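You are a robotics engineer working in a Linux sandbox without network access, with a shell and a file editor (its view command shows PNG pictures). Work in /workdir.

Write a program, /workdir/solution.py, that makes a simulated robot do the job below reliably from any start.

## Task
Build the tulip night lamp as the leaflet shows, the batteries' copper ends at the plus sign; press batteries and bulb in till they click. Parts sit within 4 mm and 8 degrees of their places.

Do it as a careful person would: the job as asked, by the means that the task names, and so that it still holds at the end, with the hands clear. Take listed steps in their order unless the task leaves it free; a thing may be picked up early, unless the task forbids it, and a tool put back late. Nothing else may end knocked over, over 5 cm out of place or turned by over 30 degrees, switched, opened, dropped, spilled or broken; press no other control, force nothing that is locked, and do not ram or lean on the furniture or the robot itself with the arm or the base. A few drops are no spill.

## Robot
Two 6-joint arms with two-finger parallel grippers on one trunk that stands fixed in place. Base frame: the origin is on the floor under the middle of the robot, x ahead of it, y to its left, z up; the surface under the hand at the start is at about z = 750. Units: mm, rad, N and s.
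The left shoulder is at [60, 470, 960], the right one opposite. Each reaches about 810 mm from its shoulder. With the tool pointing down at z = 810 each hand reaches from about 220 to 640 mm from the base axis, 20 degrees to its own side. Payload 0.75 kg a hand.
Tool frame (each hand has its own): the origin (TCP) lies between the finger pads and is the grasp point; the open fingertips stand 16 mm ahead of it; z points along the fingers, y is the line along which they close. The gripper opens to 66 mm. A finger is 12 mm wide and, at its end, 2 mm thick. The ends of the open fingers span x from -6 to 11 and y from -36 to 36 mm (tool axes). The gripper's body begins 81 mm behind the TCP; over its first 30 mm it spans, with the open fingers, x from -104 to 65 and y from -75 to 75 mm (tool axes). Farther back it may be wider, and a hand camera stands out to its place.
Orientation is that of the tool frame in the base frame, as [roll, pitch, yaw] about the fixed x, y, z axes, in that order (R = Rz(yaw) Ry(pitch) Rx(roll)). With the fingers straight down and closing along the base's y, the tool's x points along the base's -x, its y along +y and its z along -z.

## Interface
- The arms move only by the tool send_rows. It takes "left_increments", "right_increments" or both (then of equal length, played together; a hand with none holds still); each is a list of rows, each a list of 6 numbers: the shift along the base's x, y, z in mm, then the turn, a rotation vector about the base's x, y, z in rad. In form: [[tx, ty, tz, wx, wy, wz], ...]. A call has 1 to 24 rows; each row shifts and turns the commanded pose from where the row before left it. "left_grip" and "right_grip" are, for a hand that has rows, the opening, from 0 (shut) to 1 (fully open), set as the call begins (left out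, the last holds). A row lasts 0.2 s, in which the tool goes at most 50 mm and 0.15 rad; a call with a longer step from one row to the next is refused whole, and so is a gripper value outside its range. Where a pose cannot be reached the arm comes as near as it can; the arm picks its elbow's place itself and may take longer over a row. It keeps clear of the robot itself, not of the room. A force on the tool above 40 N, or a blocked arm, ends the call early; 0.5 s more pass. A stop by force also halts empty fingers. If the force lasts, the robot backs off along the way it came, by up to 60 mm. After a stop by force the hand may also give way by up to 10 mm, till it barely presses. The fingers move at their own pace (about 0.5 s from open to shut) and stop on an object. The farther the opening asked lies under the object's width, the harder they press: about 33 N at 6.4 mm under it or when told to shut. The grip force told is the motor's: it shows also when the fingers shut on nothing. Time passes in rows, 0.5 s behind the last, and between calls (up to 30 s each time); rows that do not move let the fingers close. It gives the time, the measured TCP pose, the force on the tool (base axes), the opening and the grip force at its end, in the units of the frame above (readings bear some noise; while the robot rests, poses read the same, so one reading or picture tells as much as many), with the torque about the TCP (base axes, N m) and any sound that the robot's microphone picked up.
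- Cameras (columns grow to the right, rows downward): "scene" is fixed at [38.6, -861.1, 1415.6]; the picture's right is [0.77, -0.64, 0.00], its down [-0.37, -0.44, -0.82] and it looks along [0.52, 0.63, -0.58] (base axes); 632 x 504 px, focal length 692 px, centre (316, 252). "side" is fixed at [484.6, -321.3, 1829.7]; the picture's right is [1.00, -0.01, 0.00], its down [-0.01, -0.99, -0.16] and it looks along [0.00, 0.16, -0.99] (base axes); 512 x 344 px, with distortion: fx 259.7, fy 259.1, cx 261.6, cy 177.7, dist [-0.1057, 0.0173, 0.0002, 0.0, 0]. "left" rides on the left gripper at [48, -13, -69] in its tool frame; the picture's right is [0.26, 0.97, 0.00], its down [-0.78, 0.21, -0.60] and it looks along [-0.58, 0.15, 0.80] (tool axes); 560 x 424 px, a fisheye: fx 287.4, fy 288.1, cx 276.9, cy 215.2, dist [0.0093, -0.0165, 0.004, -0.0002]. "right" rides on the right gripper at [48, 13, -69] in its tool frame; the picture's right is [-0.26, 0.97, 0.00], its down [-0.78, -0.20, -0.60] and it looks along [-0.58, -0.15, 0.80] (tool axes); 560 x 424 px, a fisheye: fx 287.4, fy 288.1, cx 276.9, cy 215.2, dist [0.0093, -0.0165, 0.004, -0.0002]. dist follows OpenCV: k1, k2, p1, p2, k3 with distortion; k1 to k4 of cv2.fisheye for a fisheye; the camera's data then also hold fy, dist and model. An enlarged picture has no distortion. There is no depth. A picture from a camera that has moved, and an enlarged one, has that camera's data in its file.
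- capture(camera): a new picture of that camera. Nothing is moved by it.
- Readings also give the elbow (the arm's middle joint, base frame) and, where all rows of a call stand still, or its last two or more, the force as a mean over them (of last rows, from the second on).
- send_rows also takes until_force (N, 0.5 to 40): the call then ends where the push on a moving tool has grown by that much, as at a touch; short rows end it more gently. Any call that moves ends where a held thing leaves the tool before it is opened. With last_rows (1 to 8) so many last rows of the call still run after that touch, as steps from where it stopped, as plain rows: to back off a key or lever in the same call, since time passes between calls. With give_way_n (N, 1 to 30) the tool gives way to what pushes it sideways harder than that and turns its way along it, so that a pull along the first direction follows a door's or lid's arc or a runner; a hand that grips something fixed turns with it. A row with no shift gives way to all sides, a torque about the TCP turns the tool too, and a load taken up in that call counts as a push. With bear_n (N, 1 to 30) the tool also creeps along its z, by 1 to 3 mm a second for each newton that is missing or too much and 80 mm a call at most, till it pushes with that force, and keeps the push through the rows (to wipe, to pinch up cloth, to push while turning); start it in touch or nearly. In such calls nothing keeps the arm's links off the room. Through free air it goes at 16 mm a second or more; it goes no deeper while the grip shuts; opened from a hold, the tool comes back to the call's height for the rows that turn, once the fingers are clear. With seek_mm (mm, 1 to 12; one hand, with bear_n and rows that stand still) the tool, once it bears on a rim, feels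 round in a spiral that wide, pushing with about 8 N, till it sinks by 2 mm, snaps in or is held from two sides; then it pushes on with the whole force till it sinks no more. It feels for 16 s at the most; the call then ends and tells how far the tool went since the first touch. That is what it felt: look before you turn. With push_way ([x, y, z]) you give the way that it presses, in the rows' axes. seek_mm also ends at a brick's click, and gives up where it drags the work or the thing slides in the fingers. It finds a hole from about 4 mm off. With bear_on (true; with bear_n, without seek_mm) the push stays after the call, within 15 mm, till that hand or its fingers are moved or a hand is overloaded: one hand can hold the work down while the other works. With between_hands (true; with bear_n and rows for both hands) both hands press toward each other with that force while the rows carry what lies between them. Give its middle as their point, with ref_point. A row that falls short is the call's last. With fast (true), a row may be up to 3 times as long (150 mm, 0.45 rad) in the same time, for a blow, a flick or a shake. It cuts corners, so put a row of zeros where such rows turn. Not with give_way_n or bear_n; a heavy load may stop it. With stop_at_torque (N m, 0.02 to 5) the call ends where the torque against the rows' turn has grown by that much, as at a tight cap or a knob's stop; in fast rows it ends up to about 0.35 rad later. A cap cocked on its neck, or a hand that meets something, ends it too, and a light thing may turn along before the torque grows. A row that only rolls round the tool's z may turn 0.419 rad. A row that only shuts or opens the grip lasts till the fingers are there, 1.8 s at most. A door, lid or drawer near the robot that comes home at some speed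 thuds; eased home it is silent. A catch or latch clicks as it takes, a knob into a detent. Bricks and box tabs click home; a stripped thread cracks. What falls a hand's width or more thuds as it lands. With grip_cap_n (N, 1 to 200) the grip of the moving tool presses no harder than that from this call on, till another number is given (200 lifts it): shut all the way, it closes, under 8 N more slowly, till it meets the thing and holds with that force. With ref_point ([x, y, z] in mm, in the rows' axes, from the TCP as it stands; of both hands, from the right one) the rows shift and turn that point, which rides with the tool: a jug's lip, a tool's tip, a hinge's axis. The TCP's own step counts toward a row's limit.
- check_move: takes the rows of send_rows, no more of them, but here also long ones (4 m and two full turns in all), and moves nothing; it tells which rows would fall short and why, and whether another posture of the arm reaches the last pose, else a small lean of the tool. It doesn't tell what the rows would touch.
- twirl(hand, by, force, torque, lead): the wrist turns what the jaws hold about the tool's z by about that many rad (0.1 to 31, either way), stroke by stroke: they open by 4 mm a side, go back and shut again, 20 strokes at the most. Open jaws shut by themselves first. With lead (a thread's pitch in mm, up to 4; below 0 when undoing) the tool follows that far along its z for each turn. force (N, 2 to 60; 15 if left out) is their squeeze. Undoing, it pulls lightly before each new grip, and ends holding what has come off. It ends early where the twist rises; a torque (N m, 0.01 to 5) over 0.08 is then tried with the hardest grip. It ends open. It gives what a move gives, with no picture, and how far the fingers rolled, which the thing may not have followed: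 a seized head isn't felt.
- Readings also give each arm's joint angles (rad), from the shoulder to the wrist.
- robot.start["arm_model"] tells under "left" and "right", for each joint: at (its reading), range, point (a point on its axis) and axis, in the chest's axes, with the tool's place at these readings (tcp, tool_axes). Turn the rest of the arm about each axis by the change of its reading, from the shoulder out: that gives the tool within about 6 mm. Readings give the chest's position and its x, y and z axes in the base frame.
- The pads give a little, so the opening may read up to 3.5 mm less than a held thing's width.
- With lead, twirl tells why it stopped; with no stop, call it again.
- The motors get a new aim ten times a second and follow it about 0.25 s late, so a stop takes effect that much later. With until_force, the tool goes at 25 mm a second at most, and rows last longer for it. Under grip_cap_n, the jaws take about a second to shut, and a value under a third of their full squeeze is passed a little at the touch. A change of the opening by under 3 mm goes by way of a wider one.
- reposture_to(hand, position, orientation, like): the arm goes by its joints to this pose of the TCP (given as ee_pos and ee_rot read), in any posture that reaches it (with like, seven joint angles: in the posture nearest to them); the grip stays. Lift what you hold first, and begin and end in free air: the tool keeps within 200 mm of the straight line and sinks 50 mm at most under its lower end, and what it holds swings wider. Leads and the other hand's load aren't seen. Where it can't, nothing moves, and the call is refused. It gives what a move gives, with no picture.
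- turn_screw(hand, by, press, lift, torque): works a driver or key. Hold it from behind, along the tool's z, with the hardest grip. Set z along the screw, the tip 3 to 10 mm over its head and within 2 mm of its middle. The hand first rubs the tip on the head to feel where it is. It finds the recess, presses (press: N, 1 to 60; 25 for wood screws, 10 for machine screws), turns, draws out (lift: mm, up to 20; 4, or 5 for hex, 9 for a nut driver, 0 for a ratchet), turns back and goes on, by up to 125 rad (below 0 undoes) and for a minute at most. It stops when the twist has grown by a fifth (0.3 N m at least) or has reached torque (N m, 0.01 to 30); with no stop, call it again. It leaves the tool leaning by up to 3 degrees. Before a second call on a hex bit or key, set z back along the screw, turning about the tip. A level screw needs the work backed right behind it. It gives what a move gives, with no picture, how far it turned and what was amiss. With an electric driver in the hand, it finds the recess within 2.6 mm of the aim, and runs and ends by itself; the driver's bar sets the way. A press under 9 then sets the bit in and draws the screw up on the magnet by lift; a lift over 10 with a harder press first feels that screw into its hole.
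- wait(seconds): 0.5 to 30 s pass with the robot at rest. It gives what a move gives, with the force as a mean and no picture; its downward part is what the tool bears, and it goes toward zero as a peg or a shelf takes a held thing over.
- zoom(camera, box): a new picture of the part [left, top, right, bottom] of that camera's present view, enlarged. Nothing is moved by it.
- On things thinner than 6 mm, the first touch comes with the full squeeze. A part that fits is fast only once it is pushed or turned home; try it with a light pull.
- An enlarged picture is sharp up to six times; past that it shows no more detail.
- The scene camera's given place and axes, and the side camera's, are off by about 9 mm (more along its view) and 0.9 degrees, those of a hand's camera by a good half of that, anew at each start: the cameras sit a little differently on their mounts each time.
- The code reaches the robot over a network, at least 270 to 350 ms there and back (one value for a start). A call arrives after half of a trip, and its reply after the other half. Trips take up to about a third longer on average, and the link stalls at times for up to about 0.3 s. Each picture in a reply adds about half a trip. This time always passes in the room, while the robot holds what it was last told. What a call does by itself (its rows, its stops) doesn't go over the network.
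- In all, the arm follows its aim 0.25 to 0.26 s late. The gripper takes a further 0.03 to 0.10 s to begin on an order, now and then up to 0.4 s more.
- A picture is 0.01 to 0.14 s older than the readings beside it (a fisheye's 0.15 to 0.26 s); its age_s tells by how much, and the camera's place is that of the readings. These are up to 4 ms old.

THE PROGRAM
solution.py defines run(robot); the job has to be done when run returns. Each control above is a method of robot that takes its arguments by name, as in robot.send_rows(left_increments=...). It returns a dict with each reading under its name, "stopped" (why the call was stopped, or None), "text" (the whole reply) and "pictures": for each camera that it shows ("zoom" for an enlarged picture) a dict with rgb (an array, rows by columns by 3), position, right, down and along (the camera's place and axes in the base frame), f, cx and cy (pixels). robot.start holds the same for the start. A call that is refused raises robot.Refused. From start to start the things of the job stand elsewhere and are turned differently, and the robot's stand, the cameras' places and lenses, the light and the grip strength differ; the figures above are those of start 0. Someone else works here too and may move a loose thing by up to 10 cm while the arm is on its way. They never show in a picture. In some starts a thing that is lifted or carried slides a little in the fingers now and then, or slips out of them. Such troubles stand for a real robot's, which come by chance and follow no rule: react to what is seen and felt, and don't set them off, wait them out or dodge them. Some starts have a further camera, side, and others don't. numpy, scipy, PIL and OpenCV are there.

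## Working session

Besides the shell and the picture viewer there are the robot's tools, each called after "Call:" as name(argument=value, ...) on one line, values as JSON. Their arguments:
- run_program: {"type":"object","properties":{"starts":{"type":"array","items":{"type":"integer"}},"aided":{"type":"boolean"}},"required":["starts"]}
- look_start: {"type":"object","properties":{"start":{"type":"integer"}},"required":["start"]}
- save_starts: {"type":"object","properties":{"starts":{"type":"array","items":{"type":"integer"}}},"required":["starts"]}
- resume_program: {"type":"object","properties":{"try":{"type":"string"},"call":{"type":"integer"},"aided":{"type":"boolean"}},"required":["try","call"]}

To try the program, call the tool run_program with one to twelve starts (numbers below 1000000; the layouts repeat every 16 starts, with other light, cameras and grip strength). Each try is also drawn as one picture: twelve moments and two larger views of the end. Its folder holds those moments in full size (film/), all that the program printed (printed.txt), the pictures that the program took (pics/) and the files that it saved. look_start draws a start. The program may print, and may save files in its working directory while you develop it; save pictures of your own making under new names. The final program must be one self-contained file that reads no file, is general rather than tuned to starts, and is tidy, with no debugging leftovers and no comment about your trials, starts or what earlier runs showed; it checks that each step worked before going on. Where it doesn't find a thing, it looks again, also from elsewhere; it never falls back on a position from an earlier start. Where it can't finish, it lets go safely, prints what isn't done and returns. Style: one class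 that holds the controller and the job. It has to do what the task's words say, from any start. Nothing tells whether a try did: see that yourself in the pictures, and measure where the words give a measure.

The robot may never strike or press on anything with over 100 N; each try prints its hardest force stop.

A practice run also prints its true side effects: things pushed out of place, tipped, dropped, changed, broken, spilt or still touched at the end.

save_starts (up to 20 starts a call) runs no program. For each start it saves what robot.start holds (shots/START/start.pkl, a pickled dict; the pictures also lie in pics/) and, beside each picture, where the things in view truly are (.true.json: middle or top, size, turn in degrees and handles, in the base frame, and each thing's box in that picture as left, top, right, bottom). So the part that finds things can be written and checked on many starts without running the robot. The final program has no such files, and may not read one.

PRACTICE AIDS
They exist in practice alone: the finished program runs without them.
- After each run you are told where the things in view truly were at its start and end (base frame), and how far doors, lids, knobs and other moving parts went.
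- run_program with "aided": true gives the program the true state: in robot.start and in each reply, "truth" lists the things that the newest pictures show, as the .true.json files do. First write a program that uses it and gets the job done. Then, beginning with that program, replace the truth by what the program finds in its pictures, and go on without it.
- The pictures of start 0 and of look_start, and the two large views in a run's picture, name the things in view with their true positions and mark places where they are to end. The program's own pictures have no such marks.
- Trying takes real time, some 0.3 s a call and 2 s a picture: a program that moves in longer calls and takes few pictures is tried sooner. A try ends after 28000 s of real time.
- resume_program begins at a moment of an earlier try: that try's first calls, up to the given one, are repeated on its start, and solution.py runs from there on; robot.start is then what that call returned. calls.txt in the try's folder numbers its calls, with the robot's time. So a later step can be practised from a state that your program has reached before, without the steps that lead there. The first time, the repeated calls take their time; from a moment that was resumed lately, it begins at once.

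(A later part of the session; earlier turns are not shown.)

```bash
cd /workdir; grep -n "\[446 " -A200 runs/023_start45/log.txt | grep -v " mv " | cut -c5-170 | head -60; echo; grep -h "mv r\|mv l" runs/023_start{34,36,37,38,39,40,46}/log.txt | wc -l
```

```text
[446 1001s] fit find ring 0.84 moved [ 0.  -0.1  0.2  0.   0.3  0.3] vs [ 0.9 -3.8  2.1]
[448 1008s] fit track ring 0.88 moved [-0.1  0.6 -0.1 -0.3 -0.2 -0.3] vs [ 0.7 -3.2  2. ]
[448 1008s] plan ring [ 439.8 -125.9  928.7] right cost 0.4 final lean 15 gap 39
[451 1018s] fit track ring 0.85 moved [ 0.5 -0.6  0.4  0.  -0.1  0.1] vs [ 1.2 -3.8  2.3]
[462 1037s] fit slid ring 0.31 moved [ -4.5 -11.2 -11.5  -3.   19.3  -4.1] vs [  2.2 -12.3  22.6]
[463 1045s] lost ring [ 439.4 -127.   928.3]
[466 1051s] picked False
[468 1055s] fit find ring 0.77 moved [  0.3   0.4  16.3   3.8 -12.2   7.1] vs [ 1.  -4.4  2.6]
[470 1062s] fit track ring 0.85 moved [ 0.5  0.2  0.4 -2.  -6.6  0.5] vs [ 0.7 -4.   2.1]
[470 1062s] plan ring [ 440.2 -126.4  945. ] right cost 0.3 final lean -0 gap 39
[473 1070s] fit track ring 0.94 moved [ 0.3 -0.5  0.1 -0.   0.   0. ] vs [ 1.  -4.5  2.3]
[482 1087s]   ! right stopped in row 6 (right hand): the held thing left the tool; the commanded pose is now the thud F [1.3 1.4 3. ]
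[482 1087s] lost ring [ 439.4 -127.   928.3]
[484 1091s] picked False
[486 1094s] fit find ring 0.26 moved [ -4.2  -1.4 -15.8  -0.4  -0.9  -0.7] vs [  -7.  -119.8  163.6]
[488 1094s] fit detect ring 0.84 moved [ 11.6  -2.7  -3.3  -0.2   0.1 -67.5] vs [ 2.5 -3.4  2. ]
[490 1102s] fit find ring 0.89 moved [-0.1 -0.6  1.4  0.2  0.1  0.3] vs [ 2.4 -4.   3.4]
[492 1109s] fit track ring 0.88 moved [-0.4  0.3 -0.9 -0.1 -0.1 -0.2] vs [ 2.  -3.7  2.5]
[492 1109s] plan ring [443.7  -9.8 751.2] left cost 8.8 via [246.5 -47.5 750. ] lean 30 gap 49
[496 1124s] fit track ring 0.81 moved [ 0.1  0.1 -0.1  0.2  0.  -0. ] vs [ 2.1 -3.6  2.4]
[504 1139s] fit slid ring 0.15 moved [  1.    6.1  -5.6 -16.8  -5.2   3.1] vs [ 3.1  3.2 38.8]
[505 1147s] lost ring [447.7 -13.7 750.1]
[508 1153s] picked False
[510 1156s] fit find ring 0.79 moved [-2.2  3.   0.1 -0.2 -0.5  1. ] vs [ 1.8 -3.7  1.4]
[512 1163s] fit track ring 0.90 moved [-0.3  0.2  0.4  0.1  0.2 -0. ] vs [ 1.5 -3.5  1.8]
[512 1163s] plan ring [445.2 -10.5 750.6] left cost 10.3 via [246.5 -47.5 750. ] lean 30 gap 43
[515 1172s] fit track ring 0.81 moved [ 0.3 -0.1  0.2  0.  -0.  -0. ] vs [ 1.8 -3.6  2. ]
[523 1186s] fit held ring 0.13 moved [-0.2 -0.3 -0.5 -1.2 -0.9  0.8] vs [-1.4 -1.2 37.2]
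[524 1194s] lost ring [444.2  -7.6 750.2]
[527 1200s] picked False
[529 1203s] fit find ring 0.88 moved [ 1.  -2.3  0.6 -0.7 -0.4  2.7] vs [ 1.6 -4.1  2.1]
[531 1210s] fit track ring 0.82 moved [-0.6 -0.6  0.  -0.1 -0.3  0.1] vs [ 1.  -4.6  2.1]
[531 1210s] plan ring [444.6 -10.4 750.8] left cost 10.7 via [246.5 -47.5 750. ] lean -30 gap 49
[535 1229s] fit track ring 0.94 moved [-0.1  0.7 -0.2 -0.  -0.   0. ] vs [ 0.9 -4.   1.8]
[543 1243s] fit slid ring 0.74 moved [  2.8  -5.  -27.3  -0.4   0.2  -0.4] vs [ 2.  -3.   8.8]
[543 1243s] picked True
[545 1251s] fit held ring 0.00 moved [-0.  0.  0.  0.  0.  0.] vs [-198.9  -46.    53.3]
[546 1258s] lost ring [244.3 -55.4 750.1]
[548 1262s] placed False
[550 1266s] fit find ring 0.00 moved [-17.3  17.1   3.3   0.    0.    0. ] vs [-216.4  -27.7    4.7]
[552 1266s] fit detect ring 0.81 moved [ 14.3  -1.7  -3.2   0.5   0.7 -63.5] vs [ 3.3 -3.5  2.1]
[554 1275s] fit find ring 0.91 moved [-1.3  0.2  0.2 -0.9 -0.2 -0.8] vs [ 2.  -3.2  2.3]
[556 1282s] fit track ring 0.83 moved [ 0.3 -0.7 -0.2  0.1 -0.2  0.1] vs [ 2.3 -3.9  2.1]
[556 1282s] plan ring [445.8  -9.7 750.8] left cost 10.7 via [246.5 -47.5 750. ] lean -30 gap 49
[560 1298s] fit track ring 0.94 moved [-0.6  0.8  0.   0.   0.   0. ] vs [ 1.6 -3.1  2.1]
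[569 1313s] fit slid ring 0.60 moved [  1.8   3.  -16.5  28.5  18.4  -0.7] vs [ 4.3 -2.8 21.5]
[569 1313s] picked True
[572 1325s] fit held ring 0.00 moved [ 0. -0.  0.  0.  0.  0.] vs [-202.2  -39.8   47.3]
[573 1333s] lost ring [243.2 -49.  750.3]
[575 1337s] placed False
Traceback (most recent call last):
  File "solution.py", line 1790, in run
    try: plain(robot)
         ~~~~~^^^^^^^
  File "solution.py", line 1692, in run
    builder.build()
    ~~~~~~~~~~~~~^^
  File "solution.py", line 1673, in build
    self.install(ring, dome, pose(p=Z * 143))
    ~~~~~~~~~~~~^^^^^^^^^^^^^^^^^^^^^^^^^^^^^

2085
```

```bash
cd /workdir && wc -l src/*.py && cat src/a_base.py src/b_solid.py src/c_parts.py
```

```text
  162 src/a_base.py
  134 src/b_solid.py
  137 src/c_parts.py
  283 src/d_vision.py
  160 src/e_reach.py
  805 src/f_job.py
    8 src/g_run.py
 1689 total
"""Builds the tulip night lamp: batteries, deck, bulb, tulips, dome and bow ring go onto the foot.

Each hand first calibrates its joints and camera on things of known shape. Every part is then found by
its colour, posed by fitting its outline, gripped, measured again in the hand and steered to its place.
Lengths are in mm, angles in rad, and poses are 4 x 4 matrices in the base frame.
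"""
from functools import lru_cache
from itertools import product
from types import SimpleNamespace as Record

import cv2
import numpy as np
from numpy.linalg import inv, norm
from scipy.linalg import block_diag
from scipy.optimize import least_squares
from scipy.spatial import ConvexHull
from scipy.spatial.transform import Rotation

# ---------------------------------------------------------------- poses

X, Y, Z = np.eye(3)
DOWN = np.diag([-1., 1., -1.])
TABLE = 750.


def unit(v):
    return v / (norm(v, axis=-1, keepdims=True) + 1e-12)


def rot(vector):
    return cv2.Rodrigues(np.asarray(vector, float))[0]


def rotvec(R):
    return Rotation.from_matrix(R).as_rotvec()


def pose(R=np.eye(3), p=(0, 0, 0)):
    T = np.eye(4)
    T[:3, :3], T[:3, 3] = R, p
    return T


def apply(T, points):
    return np.asarray(points, float) @ T[:3, :3].T + T[:3, 3]


def shifted(T, by):
    return T + pose(np.eye(3), by) - np.eye(4)


def swung(T, point, by):
    """The pose turned about a point by a rotation vector."""
    return pose(rot(by), point) @ shifted(T, -point)


def twist(x):
    """The pose of six numbers: a shift and a rotation vector."""
    return pose(rot(x[3:]), x[:3])


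def untwist(T):
    return np.r_[T[:3, 3], rotvec(T[:3, :3])]


def step_between(A, B):
    """The shift and the turn, in the base's axes, that take one pose to the other."""
    return np.r_[B[:3, 3] - A[:3, 3], rotvec(B[:3, :3] @ A[:3, :3].T)]


def between(A, B, share):
    step = step_between(A, B) * share
    return pose(rot(step[3:]) @ A[:3, :3], A[:3, 3] + step[:3])


def spin(by):
    return pose(rot(Z * by))


def spins(count, period=2 * np.pi):
    return [spin(period * k / count) for k in range(count)]


def frame(z, x=X):
    """The rotation with that z axis whose x axis is nearest to x."""
    z = unit(np.asarray(z, float))
    y = np.cross(z, x)
    y = unit(y if norm(y) > 1e-6 else np.cross(z, Y + Z / 2))
    return np.stack([np.cross(y, z), y, z], 1)


def angle(a, b):
    return np.arccos(np.clip(unit(a) @ unit(b), -1, 1))


def yaw_of(T):
    return np.arctan2(T[1, 0], T[0, 0])


def wrap(a, period=2 * np.pi):
    return (a + period / 2) % period - period / 2


# ---------------------------------------------------------------- the arms

SHOULDERS = {'right': np.array([60., -470., 960.]), 'left': np.array([60., 470., 960.])}
JOINT_SIGNS = {'right': np.ones(6), 'left': np.array([-1, 1, 1, -1, 1, -1])}
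UPPER_ARM, FOREARM, HAND = np.array([59.55, 0., 300.]), 300., 199.7
FLANGE = np.array([[0., 0., 1.], [0., 1., 0.], [-1., 0., 0.]])
LOWEST = np.array([-1.9, -1.2, .3, -2.7, .2, -2.95])
HIGHEST = np.array([1.9, 1.15, 2.85, 2.7, 2.1, 2.95])
STIFFNESS = np.array([150, 270, 220, 45, 135, 45]) * 1000.


def chain(shoulder, q):
    """The tool's pose at the joint angles q, with each joint's axis and a point on it."""
    waist = rot(Z * q[0])
    elbow = shoulder + waist @ rot(Y * q[1]) @ UPPER_ARM
    forearm = waist @ rot(Y * (q[1] + q[2] - np.pi / 2))
    wrist = elbow + forearm[:, 0] * FOREARM
    rolled = forearm @ rot(X * q[3])
    flange = rolled @ rot(Y * q[4]) @ rot(X * q[5])
    axes = np.array([Z, waist[:, 1], waist[:, 1], forearm[:, 0], rolled[:, 1], flange[:, 0]])
    points = np.array([shoulder, shoulder, elbow, wrist, wrist, wrist])
    return pose(flange @ FLANGE, wrist + flange[:, 0] * HAND), axes, points


def forward(shoulder, q):
    return chain(shoulder, q)[0]


def jacobian(shoulder, q, point=None):
    """How a point that rides with the tool, and the tool's axes, move with each joint."""
    T, axes, points = chain(shoulder, q)
    return np.vstack([np.cross(axes, (T[:3, 3] if point is None else point) - points).T, axes.T])


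def inverse(shoulder, T):
    """The joint angles for a tool pose, or for many, elbow up; a pose out of reach gives a stretched arm."""
    x, y, z = np.moveaxis(T[..., :3, 3] - HAND * T[..., :3, 2] - shoulder, -1, 0)
    upper = norm(UPPER_ARM)
    d = np.clip(np.sqrt(x * x + y * y + z * z), 30, upper + FOREARM - .01)
    rise = np.arctan2(z, np.hypot(x, y))
    at_shoulder = np.arccos((upper ** 2 + d * d - FOREARM ** 2) / (2 * upper * d))
    at_wrist = np.arccos((FOREARM ** 2 + d * d - upper ** 2) / (2 * FOREARM * d))
    q0 = np.arctan2(y, x)
    q1 = np.pi / 2 - rise - at_shoulder - np.arctan2(UPPER_ARM[0], UPPER_ARM[2])
    q2 = np.pi / 2 - q1 - rise + at_wrist
    forearm = Rotation.from_euler('ZY', np.stack([q0, at_wrist - rise], -1)).as_matrix()
    M = np.swapaxes(forearm, -1, -2) @ T[..., :3, :3] @ FLANGE.T
    return np.stack([q0, q1, q2, np.arctan2(M[..., 1, 0], -M[..., 2, 0]), np.arccos(np.clip(M[..., 0, 0], -1, 1)),
                     np.arctan2(M[..., 0, 1], M[..., 0, 2])], -1)


def joints_read(hand, reply):
    """The joint angles that best agree with both the coarse joint readings and the finer pose reading."""
    q = np.delete(reply[hand + '_joint angles'], 2) * JOINT_SIGNS[hand]
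    told = pose(Rotation.from_euler('xyz', reply[hand + '_ee_rot']).as_matrix(), reply[hand + '_ee_pos'])
    weights = 1 / np.array([.12, .12, .12, .002, .002, .002])
    system = np.vstack([jacobian(SHOULDERS[hand], q) * weights[:, None], np.eye(6) / .00053])
    miss = step_between(forward(SHOULDERS[hand], q), told)
    return q + np.linalg.lstsq(system, np.r_[miss * weights, np.zeros(6)], rcond=None)[0]

# ---------------------------------------------------------------- solids and their outlines

CELLS = 5


def piece(kind, outline, T, height=0., merges=False):
    """A polygon [(a, b, colour of the side that follows)], anticlockwise, turned or drawn along z."""
    corners = np.array([p[:2] for p in outline], float)
    low, high = corners.min(0) - 1, corners.max(0) + 1
    filled = np.zeros((((high - low) * CELLS).astype(int) + 1)[::-1], np.uint8)
    cv2.fillPoly(filled, [np.round((corners - low) * CELLS * 16).astype(np.int32)], 1, shift=4)
    if kind == 'lathe':
        centre, radius = Z * (low[1] + high[1]) / 2, np.hypot(high[0], (high[1] - low[1]) / 2)
        filled[:, :CELLS] = filled[:, CELLS:CELLS + 1] * (low[0] == -1)
    else:
        centre, radius = np.r_[low + high, height] / 2, norm(np.r_[high - low, height]) / 2
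    outer, inner = (cv2.distanceTransform(image, cv2.DIST_L2, 5) for image in (1 - filled, filled))
    sides = np.roll(corners, -1, 0) - corners
    return Record(kind=kind, corners=corners, colours=[p[2] for p in outline], T=T, back=inv(T), height=height,
                  merges=merges, grid=(outer - inner + filled) / CELLS, low=low, centre=apply(T, centre),
                  radius=radius, lengths=norm(sides, axis=1), along=unit(sides),
                  normals=unit(sides)[:, ::-1] * (1, -1))


def lathe(profile, T=np.eye(4), merges=False):
    return piece('lathe', profile, T, merges=merges)


def prism(outline, colour, height, T=np.eye(4), merges=True):
    return piece('prism', [(a, b, colour) for a, b in outline], T, height, merges)


def box(low, high, colour, merges=True):
    (x0, y0, z0), (x1, y1, z1) = np.minimum(low, high), np.maximum(low, high)
    return prism([(x0, y0), (x1, y0), (x1, y1), (x0, y1)], colour, z1 - z0, pose(p=Z * z0), merges)


def distance(part, points):
    """How far points lie outside a piece; inside it, the figure is negative."""
    x, y, z = np.moveaxis(apply(part.back, points), -1, 0)
    a, b = (np.hypot(x, y), z) if part.kind == 'lathe' else (x, y)
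    a, b = (a - part.low[0]) * CELLS, (b - part.low[1]) * CELLS
    i, j = np.clip(a, 0, part.grid.shape[1] - 1), np.clip(b, 0, part.grid.shape[0] - 1)
    d = part.grid[(j + .5).astype(int), (i + .5).astype(int)]
    beyond = np.hypot(a - i, b - j) / CELLS
    d = np.where(beyond > 0, np.hypot(d, beyond), d)
    if part.kind == 'lathe':
        return d
    over = abs(z - part.height / 2) - part.height / 2
    return np.where((d > 0) & (over > 0), np.hypot(d, over), np.maximum(d, over))


def pierced(part, points, rays, steps, among):
    """Which of the rays from the points enter a piece."""
    hit = among & (norm(np.cross(part.centre - points, rays), axis=1) < part.radius)
    hit[hit] = (distance(part, points[hit, None] + rays[hit, None] * steps[:, None]) < -.09).any(1)
    return hit


def spread(a, b, step):
    n = max(1, int(round(norm(b - a) / step)))
    return a + (b - a) * ((np.arange(n) + .5) / n)[:, None]


def turned(v, a):
    return np.stack([v[..., 0] * np.cos(a), v[..., 0] * np.sin(a), v[..., 1] + 0 * a], -1)


def lathe_edges(part, eye, step):
    """Yields points, tangents, outward directions and the inner colour of the edges facing the eye."""
    for i, (r, z) in enumerate(part.corners):
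        before, after = part.colours[i - 1], part.colours[i]
        if r > 0 and (before or after):
            n = max(16, int(2 * np.pi * r / step))
            a = np.arange(n) * 2 * np.pi / n
            points, tangents = turned(part.corners[i], a), turned(X[:2], a + np.pi / 2)
            rays = unit(eye - points)
            f0, f1 = ((turned(part.normals[k], a) * rays).sum(1) for k in (i - 1, i))
            convex = part.along[i - 1] @ part.normals[i] > 0
            crease = (f0 > .1) & (f1 > .1) & (before != after) & bool(before and after)
            for keep, way, colour in (((f0 > 0) & (f1 <= 0) & convex | crease, part.along[i - 1], before),
                                      ((f1 > 0) & (f0 <= 0) & convex, -part.along[i], after)):
                if colour:
                    yield points[keep], tangents[keep], turned(way, a)[keep], colour
        nr, nz = part.normals[i]
        cosine = (nr * r - nz * (eye[2] - z)) / (nr * np.hypot(eye[0], eye[1]) + 1e-9)
        if after and nr > .05 and abs(cosine) < 1:
            flat = spread(part.corners[i], part.corners[i] + part.along[i] * part.lengths[i], step)
            for side in (-1, 1):
                a = np.full(len(flat), np.arctan2(eye[1], eye[0]) + side * np.arccos(cosine))
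                yield turned(flat, a), turned(part.along[i], a), turned(part.normals[i], a), after


def prism_edges(part, eye, step):
    facing = ((eye[:2] - part.corners) * part.normals).sum(1) > 0
    caps = ((0., eye[2] < 0, -Z), (part.height, eye[2] > part.height, Z))
    for i, corner in enumerate(part.corners):
        a, along, out = np.r_[corner, 0], np.r_[part.along[i], 0], np.r_[part.normals[i], 0]
        lines = [(a + Z * z, a + Z * z + along * part.lengths[i], along, out if seen else normal)
                 for z, seen, normal in caps if seen != facing[i]]
        if facing[i] != facing[i - 1] and part.height > 1:
            lines.append((a, a + Z * part.height, Z, -along if facing[i] else np.r_[part.along[i - 1], 0]))
        for start, end, tangent, way in lines if part.colours[i] else ():
            points = spread(start, end, step)
            yield points, np.tile(tangent, (len(points), 1)), np.tile(way, (len(points), 1)), part.colours[i]


def opaque(shape):
    return [part for part in shape.pieces if 'glass' not in part.colours]


def outline(shape, eye, others=()):
    """The edges of a shape that can be seen from the eye, past the others [(shape, its pose)]."""
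    found, eye = [], np.linalg.solve(shape.squash, eye)
    for part in shape.pieces:
        trace = lathe_edges if part.kind == 'lathe' else prism_edges
        for points, tangents, ways, colour in trace(part, apply(part.back, eye), shape.step):
            R = part.T[:3, :3].T
            found.append((apply(part.T, points), tangents @ R, ways @ R, np.full(len(points), colour, 'U8'),
                          np.full(len(points), part.merges)))
    points, tangents, ways, colours, merges = (np.concatenate(column) for column in zip(*found))
    rays = unit(eye - points)
    ways = unit(np.cross(rays, tangents)) * np.sign((np.cross(rays, tangents) * ways).sum(1))[:, None]
    steps = np.geomspace(.8, 2 * shape.radius, 32)
    keep = np.ones(len(points), bool)
    for part in shape.pieces:
        keep &= ~pierced(part, points + .1 * ways, rays, steps, keep)
        if part.merges:
            keep &= ~pierced(part, points + .5 * ways, -rays, steps - .8, merges & (colours == part.colours[1]))
    for other, T in others:
        for part in opaque(other):
            keep &= ~pierced(part, apply(inv(T), points), rays @ T[:3, :3], np.geomspace(1.5, 160, 64), keep)
    return (*(vectors[keep] @ shape.squash for vectors in (points, tangents, ways)), colours[keep])

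# ---------------------------------------------------------------- the things on the table

ROUND = 36
PLUS = (35.3, 2.6, 10.7)
RACK = np.array([(x, 41, 8) for x in (-75, 0, 75)])
DECK_HOLES = [rot(Z * a) @ X * 20.1 for a in np.radians([90, 210, 330])]


def solid(pieces, step=2., fuzz=0., turns=1, sign=None, rests=(), marks=(), headings=1):
    """A shape, and what tells it in a picture.

    step spaces the points of its outline and fuzz tells how ragged its pink edges are. It looks the same after
    each of so many turns about z. sign is the colour, radius and place of its most telling patch, rests are
    the ways it can lie on the table, each with the number of headings to try, and marks are coloured points
    that tell which of so many headings it has.
    """
    skin = []
    for part in pieces:
        sides = zip(part.corners, np.roll(part.corners, -1, 0))
        a, b = np.vstack([part.corners] + [spread(start, end, 15) for start, end in sides]).T
        if part.kind == 'lathe':
            skin += [apply(part.T @ turn, np.c_[a, 0 * a, b]) for turn in spins(12)]
        else:
            skin += [apply(part.T, np.c_[a, b, 0 * a + z]) for z in (0, part.height)]
    skin = np.vstack(skin)
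    hull = skin[ConvexHull(skin).vertices]
    skin = skin[np.unique(np.round(skin / 8), axis=0, return_index=True)[1]]
    middle = (hull.min(0) + hull.max(0)) / 2
    return Record(pieces=pieces, step=step, fuzz=fuzz, turns=turns, sign=sign, rests=rests, marks=marks,
                  headings=headings, skin=skin, hull=hull, middle=middle, squash=np.eye(3),
                  radius=norm(hull - middle, axis=1).max())


def squashed(shape, way, share):
    """The shape pressed together along a direction, to a share of its width."""
    return Record(**{**vars(shape), 'squash': np.eye(3) - (1 - share) * np.outer(way, way)})


def standing(height, headings):
    return pose(p=Z * height), headings


def lying(height, rise):
    return pose(frame([np.cos(rise), 0, np.sin(rise)], Z), Z * height), 24


def foot_wall(colour):
    rim = [(66, 2.5), (66, 40.8), (64, 43), (58.9, 43), (56.9, 41.4)]
    inside = [(56.9, 30), (52.5, 30), (52.5, 10.7), (0, 10.7), (0, 0), (63.5, 0)]
    return lathe([(r, z, colour) for r, z in rim] + [(r, z, None) for r, z in inside])


def foot_shape():
    pieces = [foot_wall('wood')]
    for y in (-21, 21):
        pieces.append(box((-26.1, y - 3.9, 10.7), (26.1, y + 3.9, 12.2), 'black'))
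        for end in (-1, 1):
            pieces.append(box((26.1 * end, y - 7.2, 10.7), (28.9 * end, y + 7.2, 23.4), 'black'))
            pieces += [box((17.3 * end, y + 7.8 * side, 10.7), (22.7 * end, y + 9.9 * side, 20.9), 'black')
                       for side in (-1, 1)]
    arm = np.array([(5.4, -2), (5.4, 2), (2, 2)])
    plus = np.vstack([arm @ rot(Z * k * np.pi / 2)[:2, :2].T for k in range(4)]) + PLUS[:2]
    strips = [(x, y, 12.2) for x in (-12, -4, 4, 12) for y in (-21, 21)]
    return solid(pieces + [prism(plus, 'red', .2, pose(p=Z * 10.7))], sign=('wood', 60, Z * 30),
                 rests=[standing(0, 1)], marks=[('black', strips), ('red', [PLUS] * 8)], headings=120)


def closed_foot_shape():
    """The foot once the deck hides its inside; its wood looks pale through the dome."""
    return solid([foot_wall('pale')], turns=ROUND, sign=('wood', 60, Z * 30), rests=[standing(0, 1)])


def board_shape():
    pegs = [box((x - 3, y - 1.5, 8), (x + 3, y + 1.5, 14), None) for x in (-90, -50, -15, 25) for y in (-41, -60)]
    pieces = [box((-120, -85, 0), (120, 85, 8), 'wood', False), box((-87, 29, 8), (87, 53, 28), 'wood'),
              box((73, -62, 8), (97, -38, 22), 'wood'), box((67, -10, 8), (83, 6, 16), None)]
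    return solid(pieces + pegs, 4., sign=('wood', 95, Z * 8), rests=[standing(0, 24)],
                 marks=[('pink', [hole + 91 * Z for hole in RACK])], headings=2)


def leaflet_shape():
    slope = pose(frame([-.84, 0, .55], -Y))
    hem = piece('prism', [(-140, 0, 'white'), (140, 0, 'white'), (140, 120, None), (-140, 120, 'white')], slope, .5)
    return solid([hem, prism([(2, 0), (243, 0), (243, 352), (232, 352)], None, 280, pose(rot(X * np.pi / 2), Y * 140))], 6.)


def deck_shape():
    body = lathe([(2.2, 0, None), (56.1, 0, 'green'), (56.1, 4, 'green'), (27.8, 4, 'green'), (27.8, 24, 'green'),
                  (27, 24, None), (26, 24, None), (26, 17, None), (14, 17, None), (14, 24, None), (13, 24, 'green'),
                  (7.2, 24, 'gold'), (4.5, 24, 'green'), (2.2, 20.7, 'hole')])
    bush = [(2.2, 17, None), (6, 17, None), (6, 24, None), (4.3, 24, 'green'), (2.2, 20.7, 'hole')]
    return solid([body] + [lathe(bush, pose(p=hole)) for hole in DECK_HOLES], turns=3, sign=('green', 50, Z * 10),
                 rests=[standing(4, 1)], marks=[('hole', [hole + Z * 21.5 for hole in DECK_HOLES])], headings=40)


def battery_shape():
    return solid([lathe([(0, -25, 'teal'), (6.7, -25, 'teal'), (7.05, -24.6, 'teal'), (7.05, 9.1, 'copper'),
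                         (7.05, 23.2, 'copper'), (6.7, 23.6, 'any'), (0, 23.6, None)])],
                 1., turns=ROUND, sign=('teal', 10, Z * -8), rests=[lying(10, 0)])


def bulb_shape():
    return solid([lathe([(0, 0, 'gold'), (.9, 0, 'gold'), (2.05, 2, 'gold'), (2.05, 14.1, 'white'),
                         (6.45, 14.1, 'white'), (6.45, 25.9, 'white'), (5.9, 25.9, 'cream'), (8, 31.5, 'cream'),
                         (8, 40.4, 'cream'), (5, 45.2, 'cream'), (0, 45.2, None)])],
                 1., turns=ROUND, sign=('cream', 8, Z * 35), rests=[lying(8, .09)])


def tulip_shape():
    head = [(3.9, 75), (8.8, 80), (11.3, 85), (12.4, 91), (11.2, 97), (9.8, 102), (8.2, 105)]
    stem = [(0, 0), (.6, 0), (1.95, 2.5), (1.95, 69)]
    return solid([lathe([(r, z, 'stem') for r, z in stem] + [(r, z, 'pink') for r, z in head] + [(0, 105, None)])],
                 1., 1.2, ROUND, sign=('pink', 13, Z * 91), rests=[standing(7, 1), lying(4, .11)])


def dome_shape():
    crown = [(55.5 * np.cos(a), 85.5 + 55.5 * np.sin(a), 'glass') for a in np.linspace(0, 1.08, 6)]
    return solid([lathe([(0, 0, None), (55.5, 0, 'glass')] + crown + [(15, 138.9, None), (0, 138.9, None)]),
                  lathe([(0, 139, 'wood'), (15, 139, 'wood'), (15, 142.7, 'wood'), (7.9, 142.7, 'wood'),
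                         (7.9, 165.1, 'wood'), (5.8, 168, 'wood'), (0, 168, None)])],
                 turns=ROUND, sign=('knob', 13, Z * 150), rests=[(pose(rot(Y * .08), Z * 7), 8)])


def ring_shape():
    a = np.arange(16) * np.pi / 8
    loops = [prism(np.c_[x + 10.65 * np.cos(a), 9 + 7.5 * np.sin(a)], 'pink', 12.05,
                   pose(rot(X * np.pi / 2), Y * -11.65)) for x in (-11.8, 11.8)]
    tube = lathe([(8.75, 0, 'pink'), (13.55, 0, 'pink'), (13.55, 14, 'pink'), (8.75, 14, 'pink')], merges=True)
    return solid([tube] + loops, 1., sign=('pink', 20, (0, -8, 10)), rests=[standing(4, 24)])


SHAPES = {'foot': foot_shape(), 'lamp': closed_foot_shape(), 'board': board_shape(), 'deck': deck_shape(),
          'battery': battery_shape(), 'bulb': bulb_shape(), 'tulip': tulip_shape(), 'dome': dome_shape(),
          'ring': ring_shape(), 'leaflet': leaflet_shape(),
          'stand': solid([box((-300, -560, 0), (190, 560, 835), None)]),
          'unseen': solid([box((620, -500, 0), (900, 500, 1150), None)])}
```

```bash
cd /workdir && cat src/d_vision.py
```

```text
# ---------------------------------------------------------------- pictures


def ramp(x, zero, one):
    return np.clip((x - zero) / (one - zero), 0, 1)


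def band(x, a, b, c, d):
    return ramp(x, a, b) * ramp(x, d, c)


COLOURS = {
    'wood': lambda h, s, v: band(h, 14, 22, 42, 52) * ramp(s, .22, .36) * ramp(v, .08, .16),
    'pale': lambda h, s, v: band(h, 8, 18, 44, 56) * ramp(s, .07, .17) * ramp(v, .08, .16),
    'knob': lambda h, s, v: band(h, 14, 22, 40, 48) * ramp(s, .26, .55) * ramp(v, .12, .25),
    'black': lambda h, s, v: ramp(s + v, .8, .58),
    'red': lambda h, s, v: band(h, -20, -10, 8, 16) * ramp(s, .45, .6) * ramp(v, .12, .2),
    'green': lambda h, s, v: band(h, 75, 90, 130, 145) * ramp(s, .2, .32) * ramp(v, .05, .1),
    'stem': lambda h, s, v: band(h, 112, 128, 165, 178) * ramp(s, .2, .35) * ramp(v, .04, .09),
    'hole': lambda h, s, v: 1 - v,
    'teal': lambda h, s, v: band(h, 162, 174, 198, 210) * ramp(s, .22, .38) * ramp(v, .06, .12),
    'copper': lambda h, s, v: band(h, 0, 8, 23, 29) * ramp(s, .42, .58) * ramp(v, .12, .22),
    'pink': lambda h, s, v: band(h, -48, -38, -14, -4) * ramp(s, .18, .3) * ramp(v, .1, .2),
    'gold': lambda h, s, v: band(h, 28, 36, 62, 75) * ramp(s, .22, .4) * ramp(v, .12, .22),
    'cream': lambda h, s, v: band(h, 36, 43, 65, 85) * band(s, .05, .12, .4, .55) * ramp(v, .25, .42),
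    'white': lambda h, s, v: ramp(s, .2, .1) * ramp(v, .25, .42),
    'glass': lambda h, s, v: np.sqrt(v * (1 - s)),
    'any': lambda h, s, v: .6 + 0 * v,
}


def member(colour, rgb):
    """How well each pixel fits a colour's name, from 0 to 1."""
    h, s, v = cv2.split(cv2.cvtColor(rgb.astype(np.float32) / 255, cv2.COLOR_RGB2HSV))
    return COLOURS[colour](np.where(h > 270, h - 360, h), s, v).astype(np.float32)


def colour_gains(rgb):
    """The gains that take the cast out of a camera's greys."""
    pixels = cv2.GaussianBlur(rgb.astype(np.float32), (0, 0), 2).reshape(-1, 3)
    greys = pixels[(np.ptp(pixels, axis=1) < .2 * pixels.max(1)) & (pixels.max(1) > 25)]
    return np.median(greys.mean(1, keepdims=True) / greys, 0) * np.float32([1, 1.01, .99])


def tint(view, colour, blur):
    """Where a view shows a colour, blurred by so many pixels."""
    key = colour, round(max(.6, blur), 1)
    if key not in view.tints:
        view.tints[key] = cv2.GaussianBlur(member(colour, view.tone) * (1 - view.mask), (0, 0), key[1])
    return view.tints[key]


def lens_of(picture):
    return Record(f=np.array([picture['f'], picture.get('fy', picture['f'])]),
                  centre=np.array([picture['cx'], picture['cy']]),
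                  k=np.array(picture['dist']) if picture.get('model') == 'fisheye' else None)


def camera_of(picture):
    u, _, vt = np.linalg.svd(np.array([picture[axis] for axis in ('right', 'down', 'along')]).T)
    return pose(u @ vt, picture['position'])


def bend(k, t):
    return t * (1 + t ** 2 * (k[0] + t ** 2 * (k[1] + t ** 2 * (k[2] + t ** 2 * k[3]))))


def project(lens, points):
    """Pixels of points given in the camera's axes."""
    flat, depth = points[..., :2], points[..., 2:]
    if lens.k is None:
        return flat / np.maximum(depth, 1e-3) * lens.f + lens.centre
    r = norm(flat, axis=-1, keepdims=True) + 1e-9
    return flat / r * bend(lens.k, np.arctan2(r, depth)) * lens.f + lens.centre


def pixels_of(view, points):
    return project(view.lens, apply(inv(view.T), points))


def rays_of(view, pixels):
    """Directions of sight, in the base frame."""
    flat = (np.asarray(pixels, float) - view.lens.centre) / view.lens.f
    r = norm(flat, axis=-1, keepdims=True) + 1e-9
    t = np.arctan(r) if view.lens.k is None else r - (bend(view.lens.k, r) - r)
    return np.concatenate([flat / r * np.sin(t), np.cos(t)], -1) @ view.T[:3, :3].T


def sample(image, pixels, outside=None):
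    at = np.asarray(pixels, np.float32)
    border = dict(borderMode=cv2.BORDER_REPLICATE) if outside is None else dict(borderValue=outside)
    return cv2.remap(image, at[..., 0], at[..., 1], cv2.INTER_LINEAR, **border)


def covered(view, pixels):
    """Whether pixels lie outside the picture or behind the fingers."""
    return sample(view.mask, pixels, 1.) > .3


# ---------------------------------------------------------------- fitting a shape to pictures

FINEST = .7
SHEEN = 1.8
FEWEST = 10
ALIKE = 8


def find_edges(view, shape, T, reach, others):
    """For each point of the shape's outline, the likeliest edge within reach pixels across it."""
    seen = inv(view.T) @ T
    points, tangents, ways, colours = outline(shape, inv(seen)[:3, 3], [(s, inv(T) @ P) for s, P in others])
    pixels = project(view.lens, apply(seen, points))
    keep = ~covered(view, pixels[None])[0] if len(points) else np.zeros(0, bool)
    if keep.sum() < 8:
        return None
    points, tangents, ways, colours, pixels = (a[keep] for a in (points, tangents, ways, colours, pixels))
    across = unit(project(view.lens, apply(seen, points + .05 * tangents)) - pixels)[:, ::-1] * (1, -1)
    across *= np.sign(((project(view.lens, apply(seen, points + .05 * ways)) - pixels) * across).sum(1))[:, None]
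    sheen = int(2 * SHEEN / view.grain)
    offsets = np.arange(-int(2 * reach) - 7 - sheen, int(2 * reach) + 8) / 2
    tone = sample(view.tone, pixels[:, None] + across[:, None] * offsets[None, :, None])
    fits = np.zeros(tone.shape[:2], np.float32)
    for colour in set(colours):
        fits[colours == colour] = member(colour, tone[colours == colour])
    inside = np.maximum(fits, .45 * np.maximum.accumulate(fits, 1))
    tone, fits, inside, offsets = tone[:, sheen:], fits[:, sheen:], inside[:, sheen:], offsets[sheen:]
    slope = norm(tone[:, 7:-3] - tone[:, 3:-7], axis=2)
    worth = (slope / (slope + 12) * inside[:, :-10] * (1 - .7 * fits[:, 10:]))[:, 1:-1]
    worth *= (slope[:, 1:-1] >= slope[:, :-2]) & (slope[:, 1:-1] > slope[:, 2:])
    offsets = offsets[6:-6]
    best, row = np.argmax(worth * np.exp(-.7 * (offsets / reach) ** 2), 1), np.arange(len(points))
    a, b, c = (slope[row, best + i] for i in range(3))
    offset = offsets[best] + np.clip(.25 * (a - c) / np.minimum(a - 2 * b + c, -1e-6), -.25, .25)
    return Record(points=points, across=across, colours=colours, worth=worth[row, best],
                  targets=pixels + across * offset[:, None])


def misfit(view, edges, T):
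    """The edges' distances from the outline, and how these change with the shape's pose."""
    seen = inv(view.T) @ T
    pixels = project(view.lens, apply(seen, edges.points))
    moved = project(view.lens, apply(seen, edges.points + .01 * np.eye(3)[:, None]))
    G = ((moved - pixels) * edges.across).sum(2).T / .01
    return ((edges.targets - pixels) * edges.across).sum(1), np.hstack([G, np.cross(edges.points, G)])


def coarser(view, point, grain):
    """The view with pixels no finer than grain mm at the point; its own grain is told."""
    own = norm(point - view.T[:3, 3]) / view.lens.f[0]
    k = min(1., own / grain)
    tone, mask = (cv2.resize(image, None, fx=k, fy=k, interpolation=cv2.INTER_AREA)
                  for image in (view.tone, view.mask))
    lens = Record(f=view.lens.f * k, centre=(view.lens.centre + .5) * k - .5, k=view.lens.k)
    return Record(lens=lens, T=view.T, tone=tone, mask=mask, tints={}, grain=own / k)


def fit(views, shape, T, error, spreads, others=(), pivot=np.eye(4)):
    """The shape's pose, as the first view has it, that best explains the edges in all the views.

    It is drawn toward the pose T, which is up to error mm off and is trusted to the six spreads along and about
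    the axes of a pivot in its own frame. Each further camera may be a little off, and each view may swell or
    shrink the outline.
    """
    plays = [1e-3] + [1. if view.arm is views[0].arm else 3. for view in views[1:]]
    spreads = np.concatenate([spreads] + [[play, play, play, .5, .5] for play in plays])
    start, own = T, np.zeros((len(views), 5))
    trust = block_diag(pivot[:3, :3].T, pivot[:3, :3].T, np.eye(own.size))
    trust[:3, 3:6] = np.cross(pivot[:3, 3], pivot[:3, :3].T)
    trust /= spreads[:, None]
    for reach in [error, *np.geomspace(error, FINEST, 2 + int(1.6 * np.log(error / FINEST))), FINEST]:
        scaled = [coarser(view, apply(T, shape.middle), reach / 4) for view in views]
        found = [find_edges(view, shape, shifted(T, slip), max(2.5, (reach + shape.fuzz) / view.grain), others)
                 for view, slip in zip(scaled, own[:, :3])]
        for width in (2.5, 1.5, 1.):
            off = inv(start) @ T
            rates = [trust @ block_diag(off[:3, :3], off[:3, :3], np.eye(own.size))]
            misses = [-np.r_[untwist(inv(pivot) @ off @ pivot), own.ravel()] / spreads]
            for i, (view, edges) in enumerate(zip(scaled, found)):
                if edges is None:
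                    continue
                r, J = misfit(view, edges, shifted(T, own[i, :3]))
                fuzzy = (edges.colours == 'pink') & (shape.fuzz > 0)
                blur = np.hypot(1, fuzzy * shape.fuzz / view.grain)
                edges.good = (abs(r) < np.maximum(1.3 * blur, .45 / view.grain)) & (edges.worth > .07)
                swell = np.c_[~fuzzy, fuzzy] * blur[:, None]
                r -= swell @ own[i, 3:]
                weight = np.sqrt(np.minimum(3 * edges.worth, 1) / ALIKE) / (1 + (r / width / blur) ** 2) / blur
                rate = np.c_[J, np.kron(np.eye(len(views))[i], np.c_[J[:, :3] @ T[:3, :3].T, swell])]
                rates.append(rate * weight[:, None])
                misses.append(r * weight)
            rates = np.vstack(rates)
            doubt = inv(rates.T @ rates)
            step = doubt @ rates.T @ np.concatenate(misses)
            T, own = T @ twist(step[:6]), own + step[6:].reshape(-1, 5)
    good, colours = (found[0].good, found[0].colours) if found[0] else np.zeros((2, 0))
    hits, counts = np.array([(good[colours == c].sum(), (colours == c).sum()) for c in set(colours)] or [(0, 0)]).T
    weakest = ((hits + FEWEST) / (counts + FEWEST)).min()
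    return Record(T=T, view=views[0], share=hits.sum() / (len(good) + FEWEST) * min(1, .55 + weakest), weakest=weakest,
                  even=np.mean(hits / (counts + FEWEST)), count=len(good), doubt=doubt[:6, :6], edges=found, slips=own[:, :3], scaled=scaled)


def likeness(view, shape, poses, width):
    """How well the shape's colours fill its outline, for many poses that look much alike."""
    seen = inv(view.T) @ np.asarray(poses)
    points, _, ways, colours = outline(shape, inv(seen[len(seen) // 2])[:3, 3])
    pick = slice(None, None, max(1, len(points) // 120))
    points, ways, colours = points[pick], ways[pick], colours[pick]
    total = np.zeros(len(seen))
    for colour, sign in product(set(colours) - {'any'}, (1, -1)):
        at = (points - sign * width * ways)[colours == colour]
        pixels = project(view.lens, np.einsum('kij,nj->kni', seen[:, :3, :3], at) + seen[:, None, :3, 3])
        total += sign * sample(tint(view, colour, width / 2 / view.grain), pixels, 0.).sum(1)
    return total / max(1, len(points))


def search(view, shape, starts, error, count=1, turn=0.):
    """The few poses at which the shape's colours match best, each within error mm and a turn of one of the starts."""
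    middle = apply(starts[0], shape.middle)
    steps, scaled, found = np.linspace(-error, error, 11), coarser(view, middle, error / 16), []
    shifts = np.array(list(product(steps, steps, steps[2::3]))) @ frame(middle - view.T[:3, 3]).T
    for T in starts:
        poses = np.tile(T, (len(shifts), 1, 1))
        poses[:, :3, 3] += shifts
        scores = likeness(scaled, shape, poses, min(error / 4, 2.5 * shape.step))
        found.append((scores.max(), poses[scores.argmax()]))
    best = [T for _, T in sorted(found, key=lambda item: -item[0])[:count]]
    if error < 9:
        return best
    turns = {-2 * turn / 3, 0, 2 * turn / 3}
    return [search(view, shape, [swung(T, apply(T, shape.middle), Z * a) for a in turns], error / 3, 1, turn / 3)[0]
            for T in best]


def turn_to_marks(view, shape, T):
    """The pose turned about its axis if that clearly brings the shape's marks onto their colours."""
    poses = T @ np.array(spins(shape.headings, 2 * np.pi / shape.turns))
    scaled, total = coarser(view, T[:3, 3], .5), 0
    for colour, points in shape.marks:
        pixels = pixels_of(scaled, np.array([apply(P, points) for P in poses]))
        total += sample(tint(scaled, colour, 1.5 / scaled.grain), pixels, 0.).sum(1)
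    total[0] += .1 + .25 * np.ptp(total)
    return poses[np.argmax(total)]


def patches(view, colour, radius, level):
    """Places at a level where the view shows a patch of that colour and about that size, best first."""
    cell = max(2.5, radius / 8)
    xs, ys = np.arange(170, 700, cell), np.arange(-330, 330, cell) + view.T[1, 3]
    grid = np.stack(np.broadcast_arrays(xs[:, None], ys[None], level), -1)
    image = sample(tint(view, colour, .6), pixels_of(view, grid), 0.)
    inside, around = (cv2.GaussianBlur(image, (0, 0), k * radius / cell) for k in (.6, 1.5))
    score = inside - around
    peaks = np.argwhere((score > .04) & (score == cv2.dilate(score, np.ones((int(2 * radius / cell),) * 2))))
    return [grid[i, j] for i, j in sorted(peaks, key=lambda peak: -score[tuple(peak)])]


def recognise(view, shape, starts, error, others, spreads):
    """The best fit of a shape from any of the starts, which differ in heading; its marks then set the heading.

    A lying part that fits badly is also tried as if it leant on something.
    """
    results, turn = [], np.pi / len(starts) * (len(starts) > 1)
    for tilt in (0, .38, -.38) if abs(starts[0][2, 2]) < .7 else (0,):
        tilted = [swung(T, apply(T, shape.sign[2]), tilt * np.cross(T[:3, 2], Z)) for T in starts]
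        results += [fit([view], shape, T, 3 + shape.radius / 20, spreads, others)
                    for T in search(view, shape, tilted, error, 3, turn)]
        best = max(results, key=lambda result: result.share)
        if best.share > .78:
            break
    return fit([view], shape, turn_to_marks(view, shape, best.T), 2, spreads, others) if shape.marks else best


def unexplained(view, point, colour, others):
    """Whether none of the others is in front of a point, and none of that colour behind it."""
    eye = view.T[:3, 3]
    line = np.linspace(eye, point + (point - eye) * (point[2] - TABLE) / (eye[2] - point[2]), 200)
    for shape, T in others:
        alike = shape.sign and shape.sign[0] == colour.replace('knob', 'wood')
        points = apply(inv(T), line if alike else line[line[:, 2] >= point[2] + 15])
        if any(distance(part, points).min() < (6 if alike else 1) for part in opaque(shape)):
            return False
    return True
```

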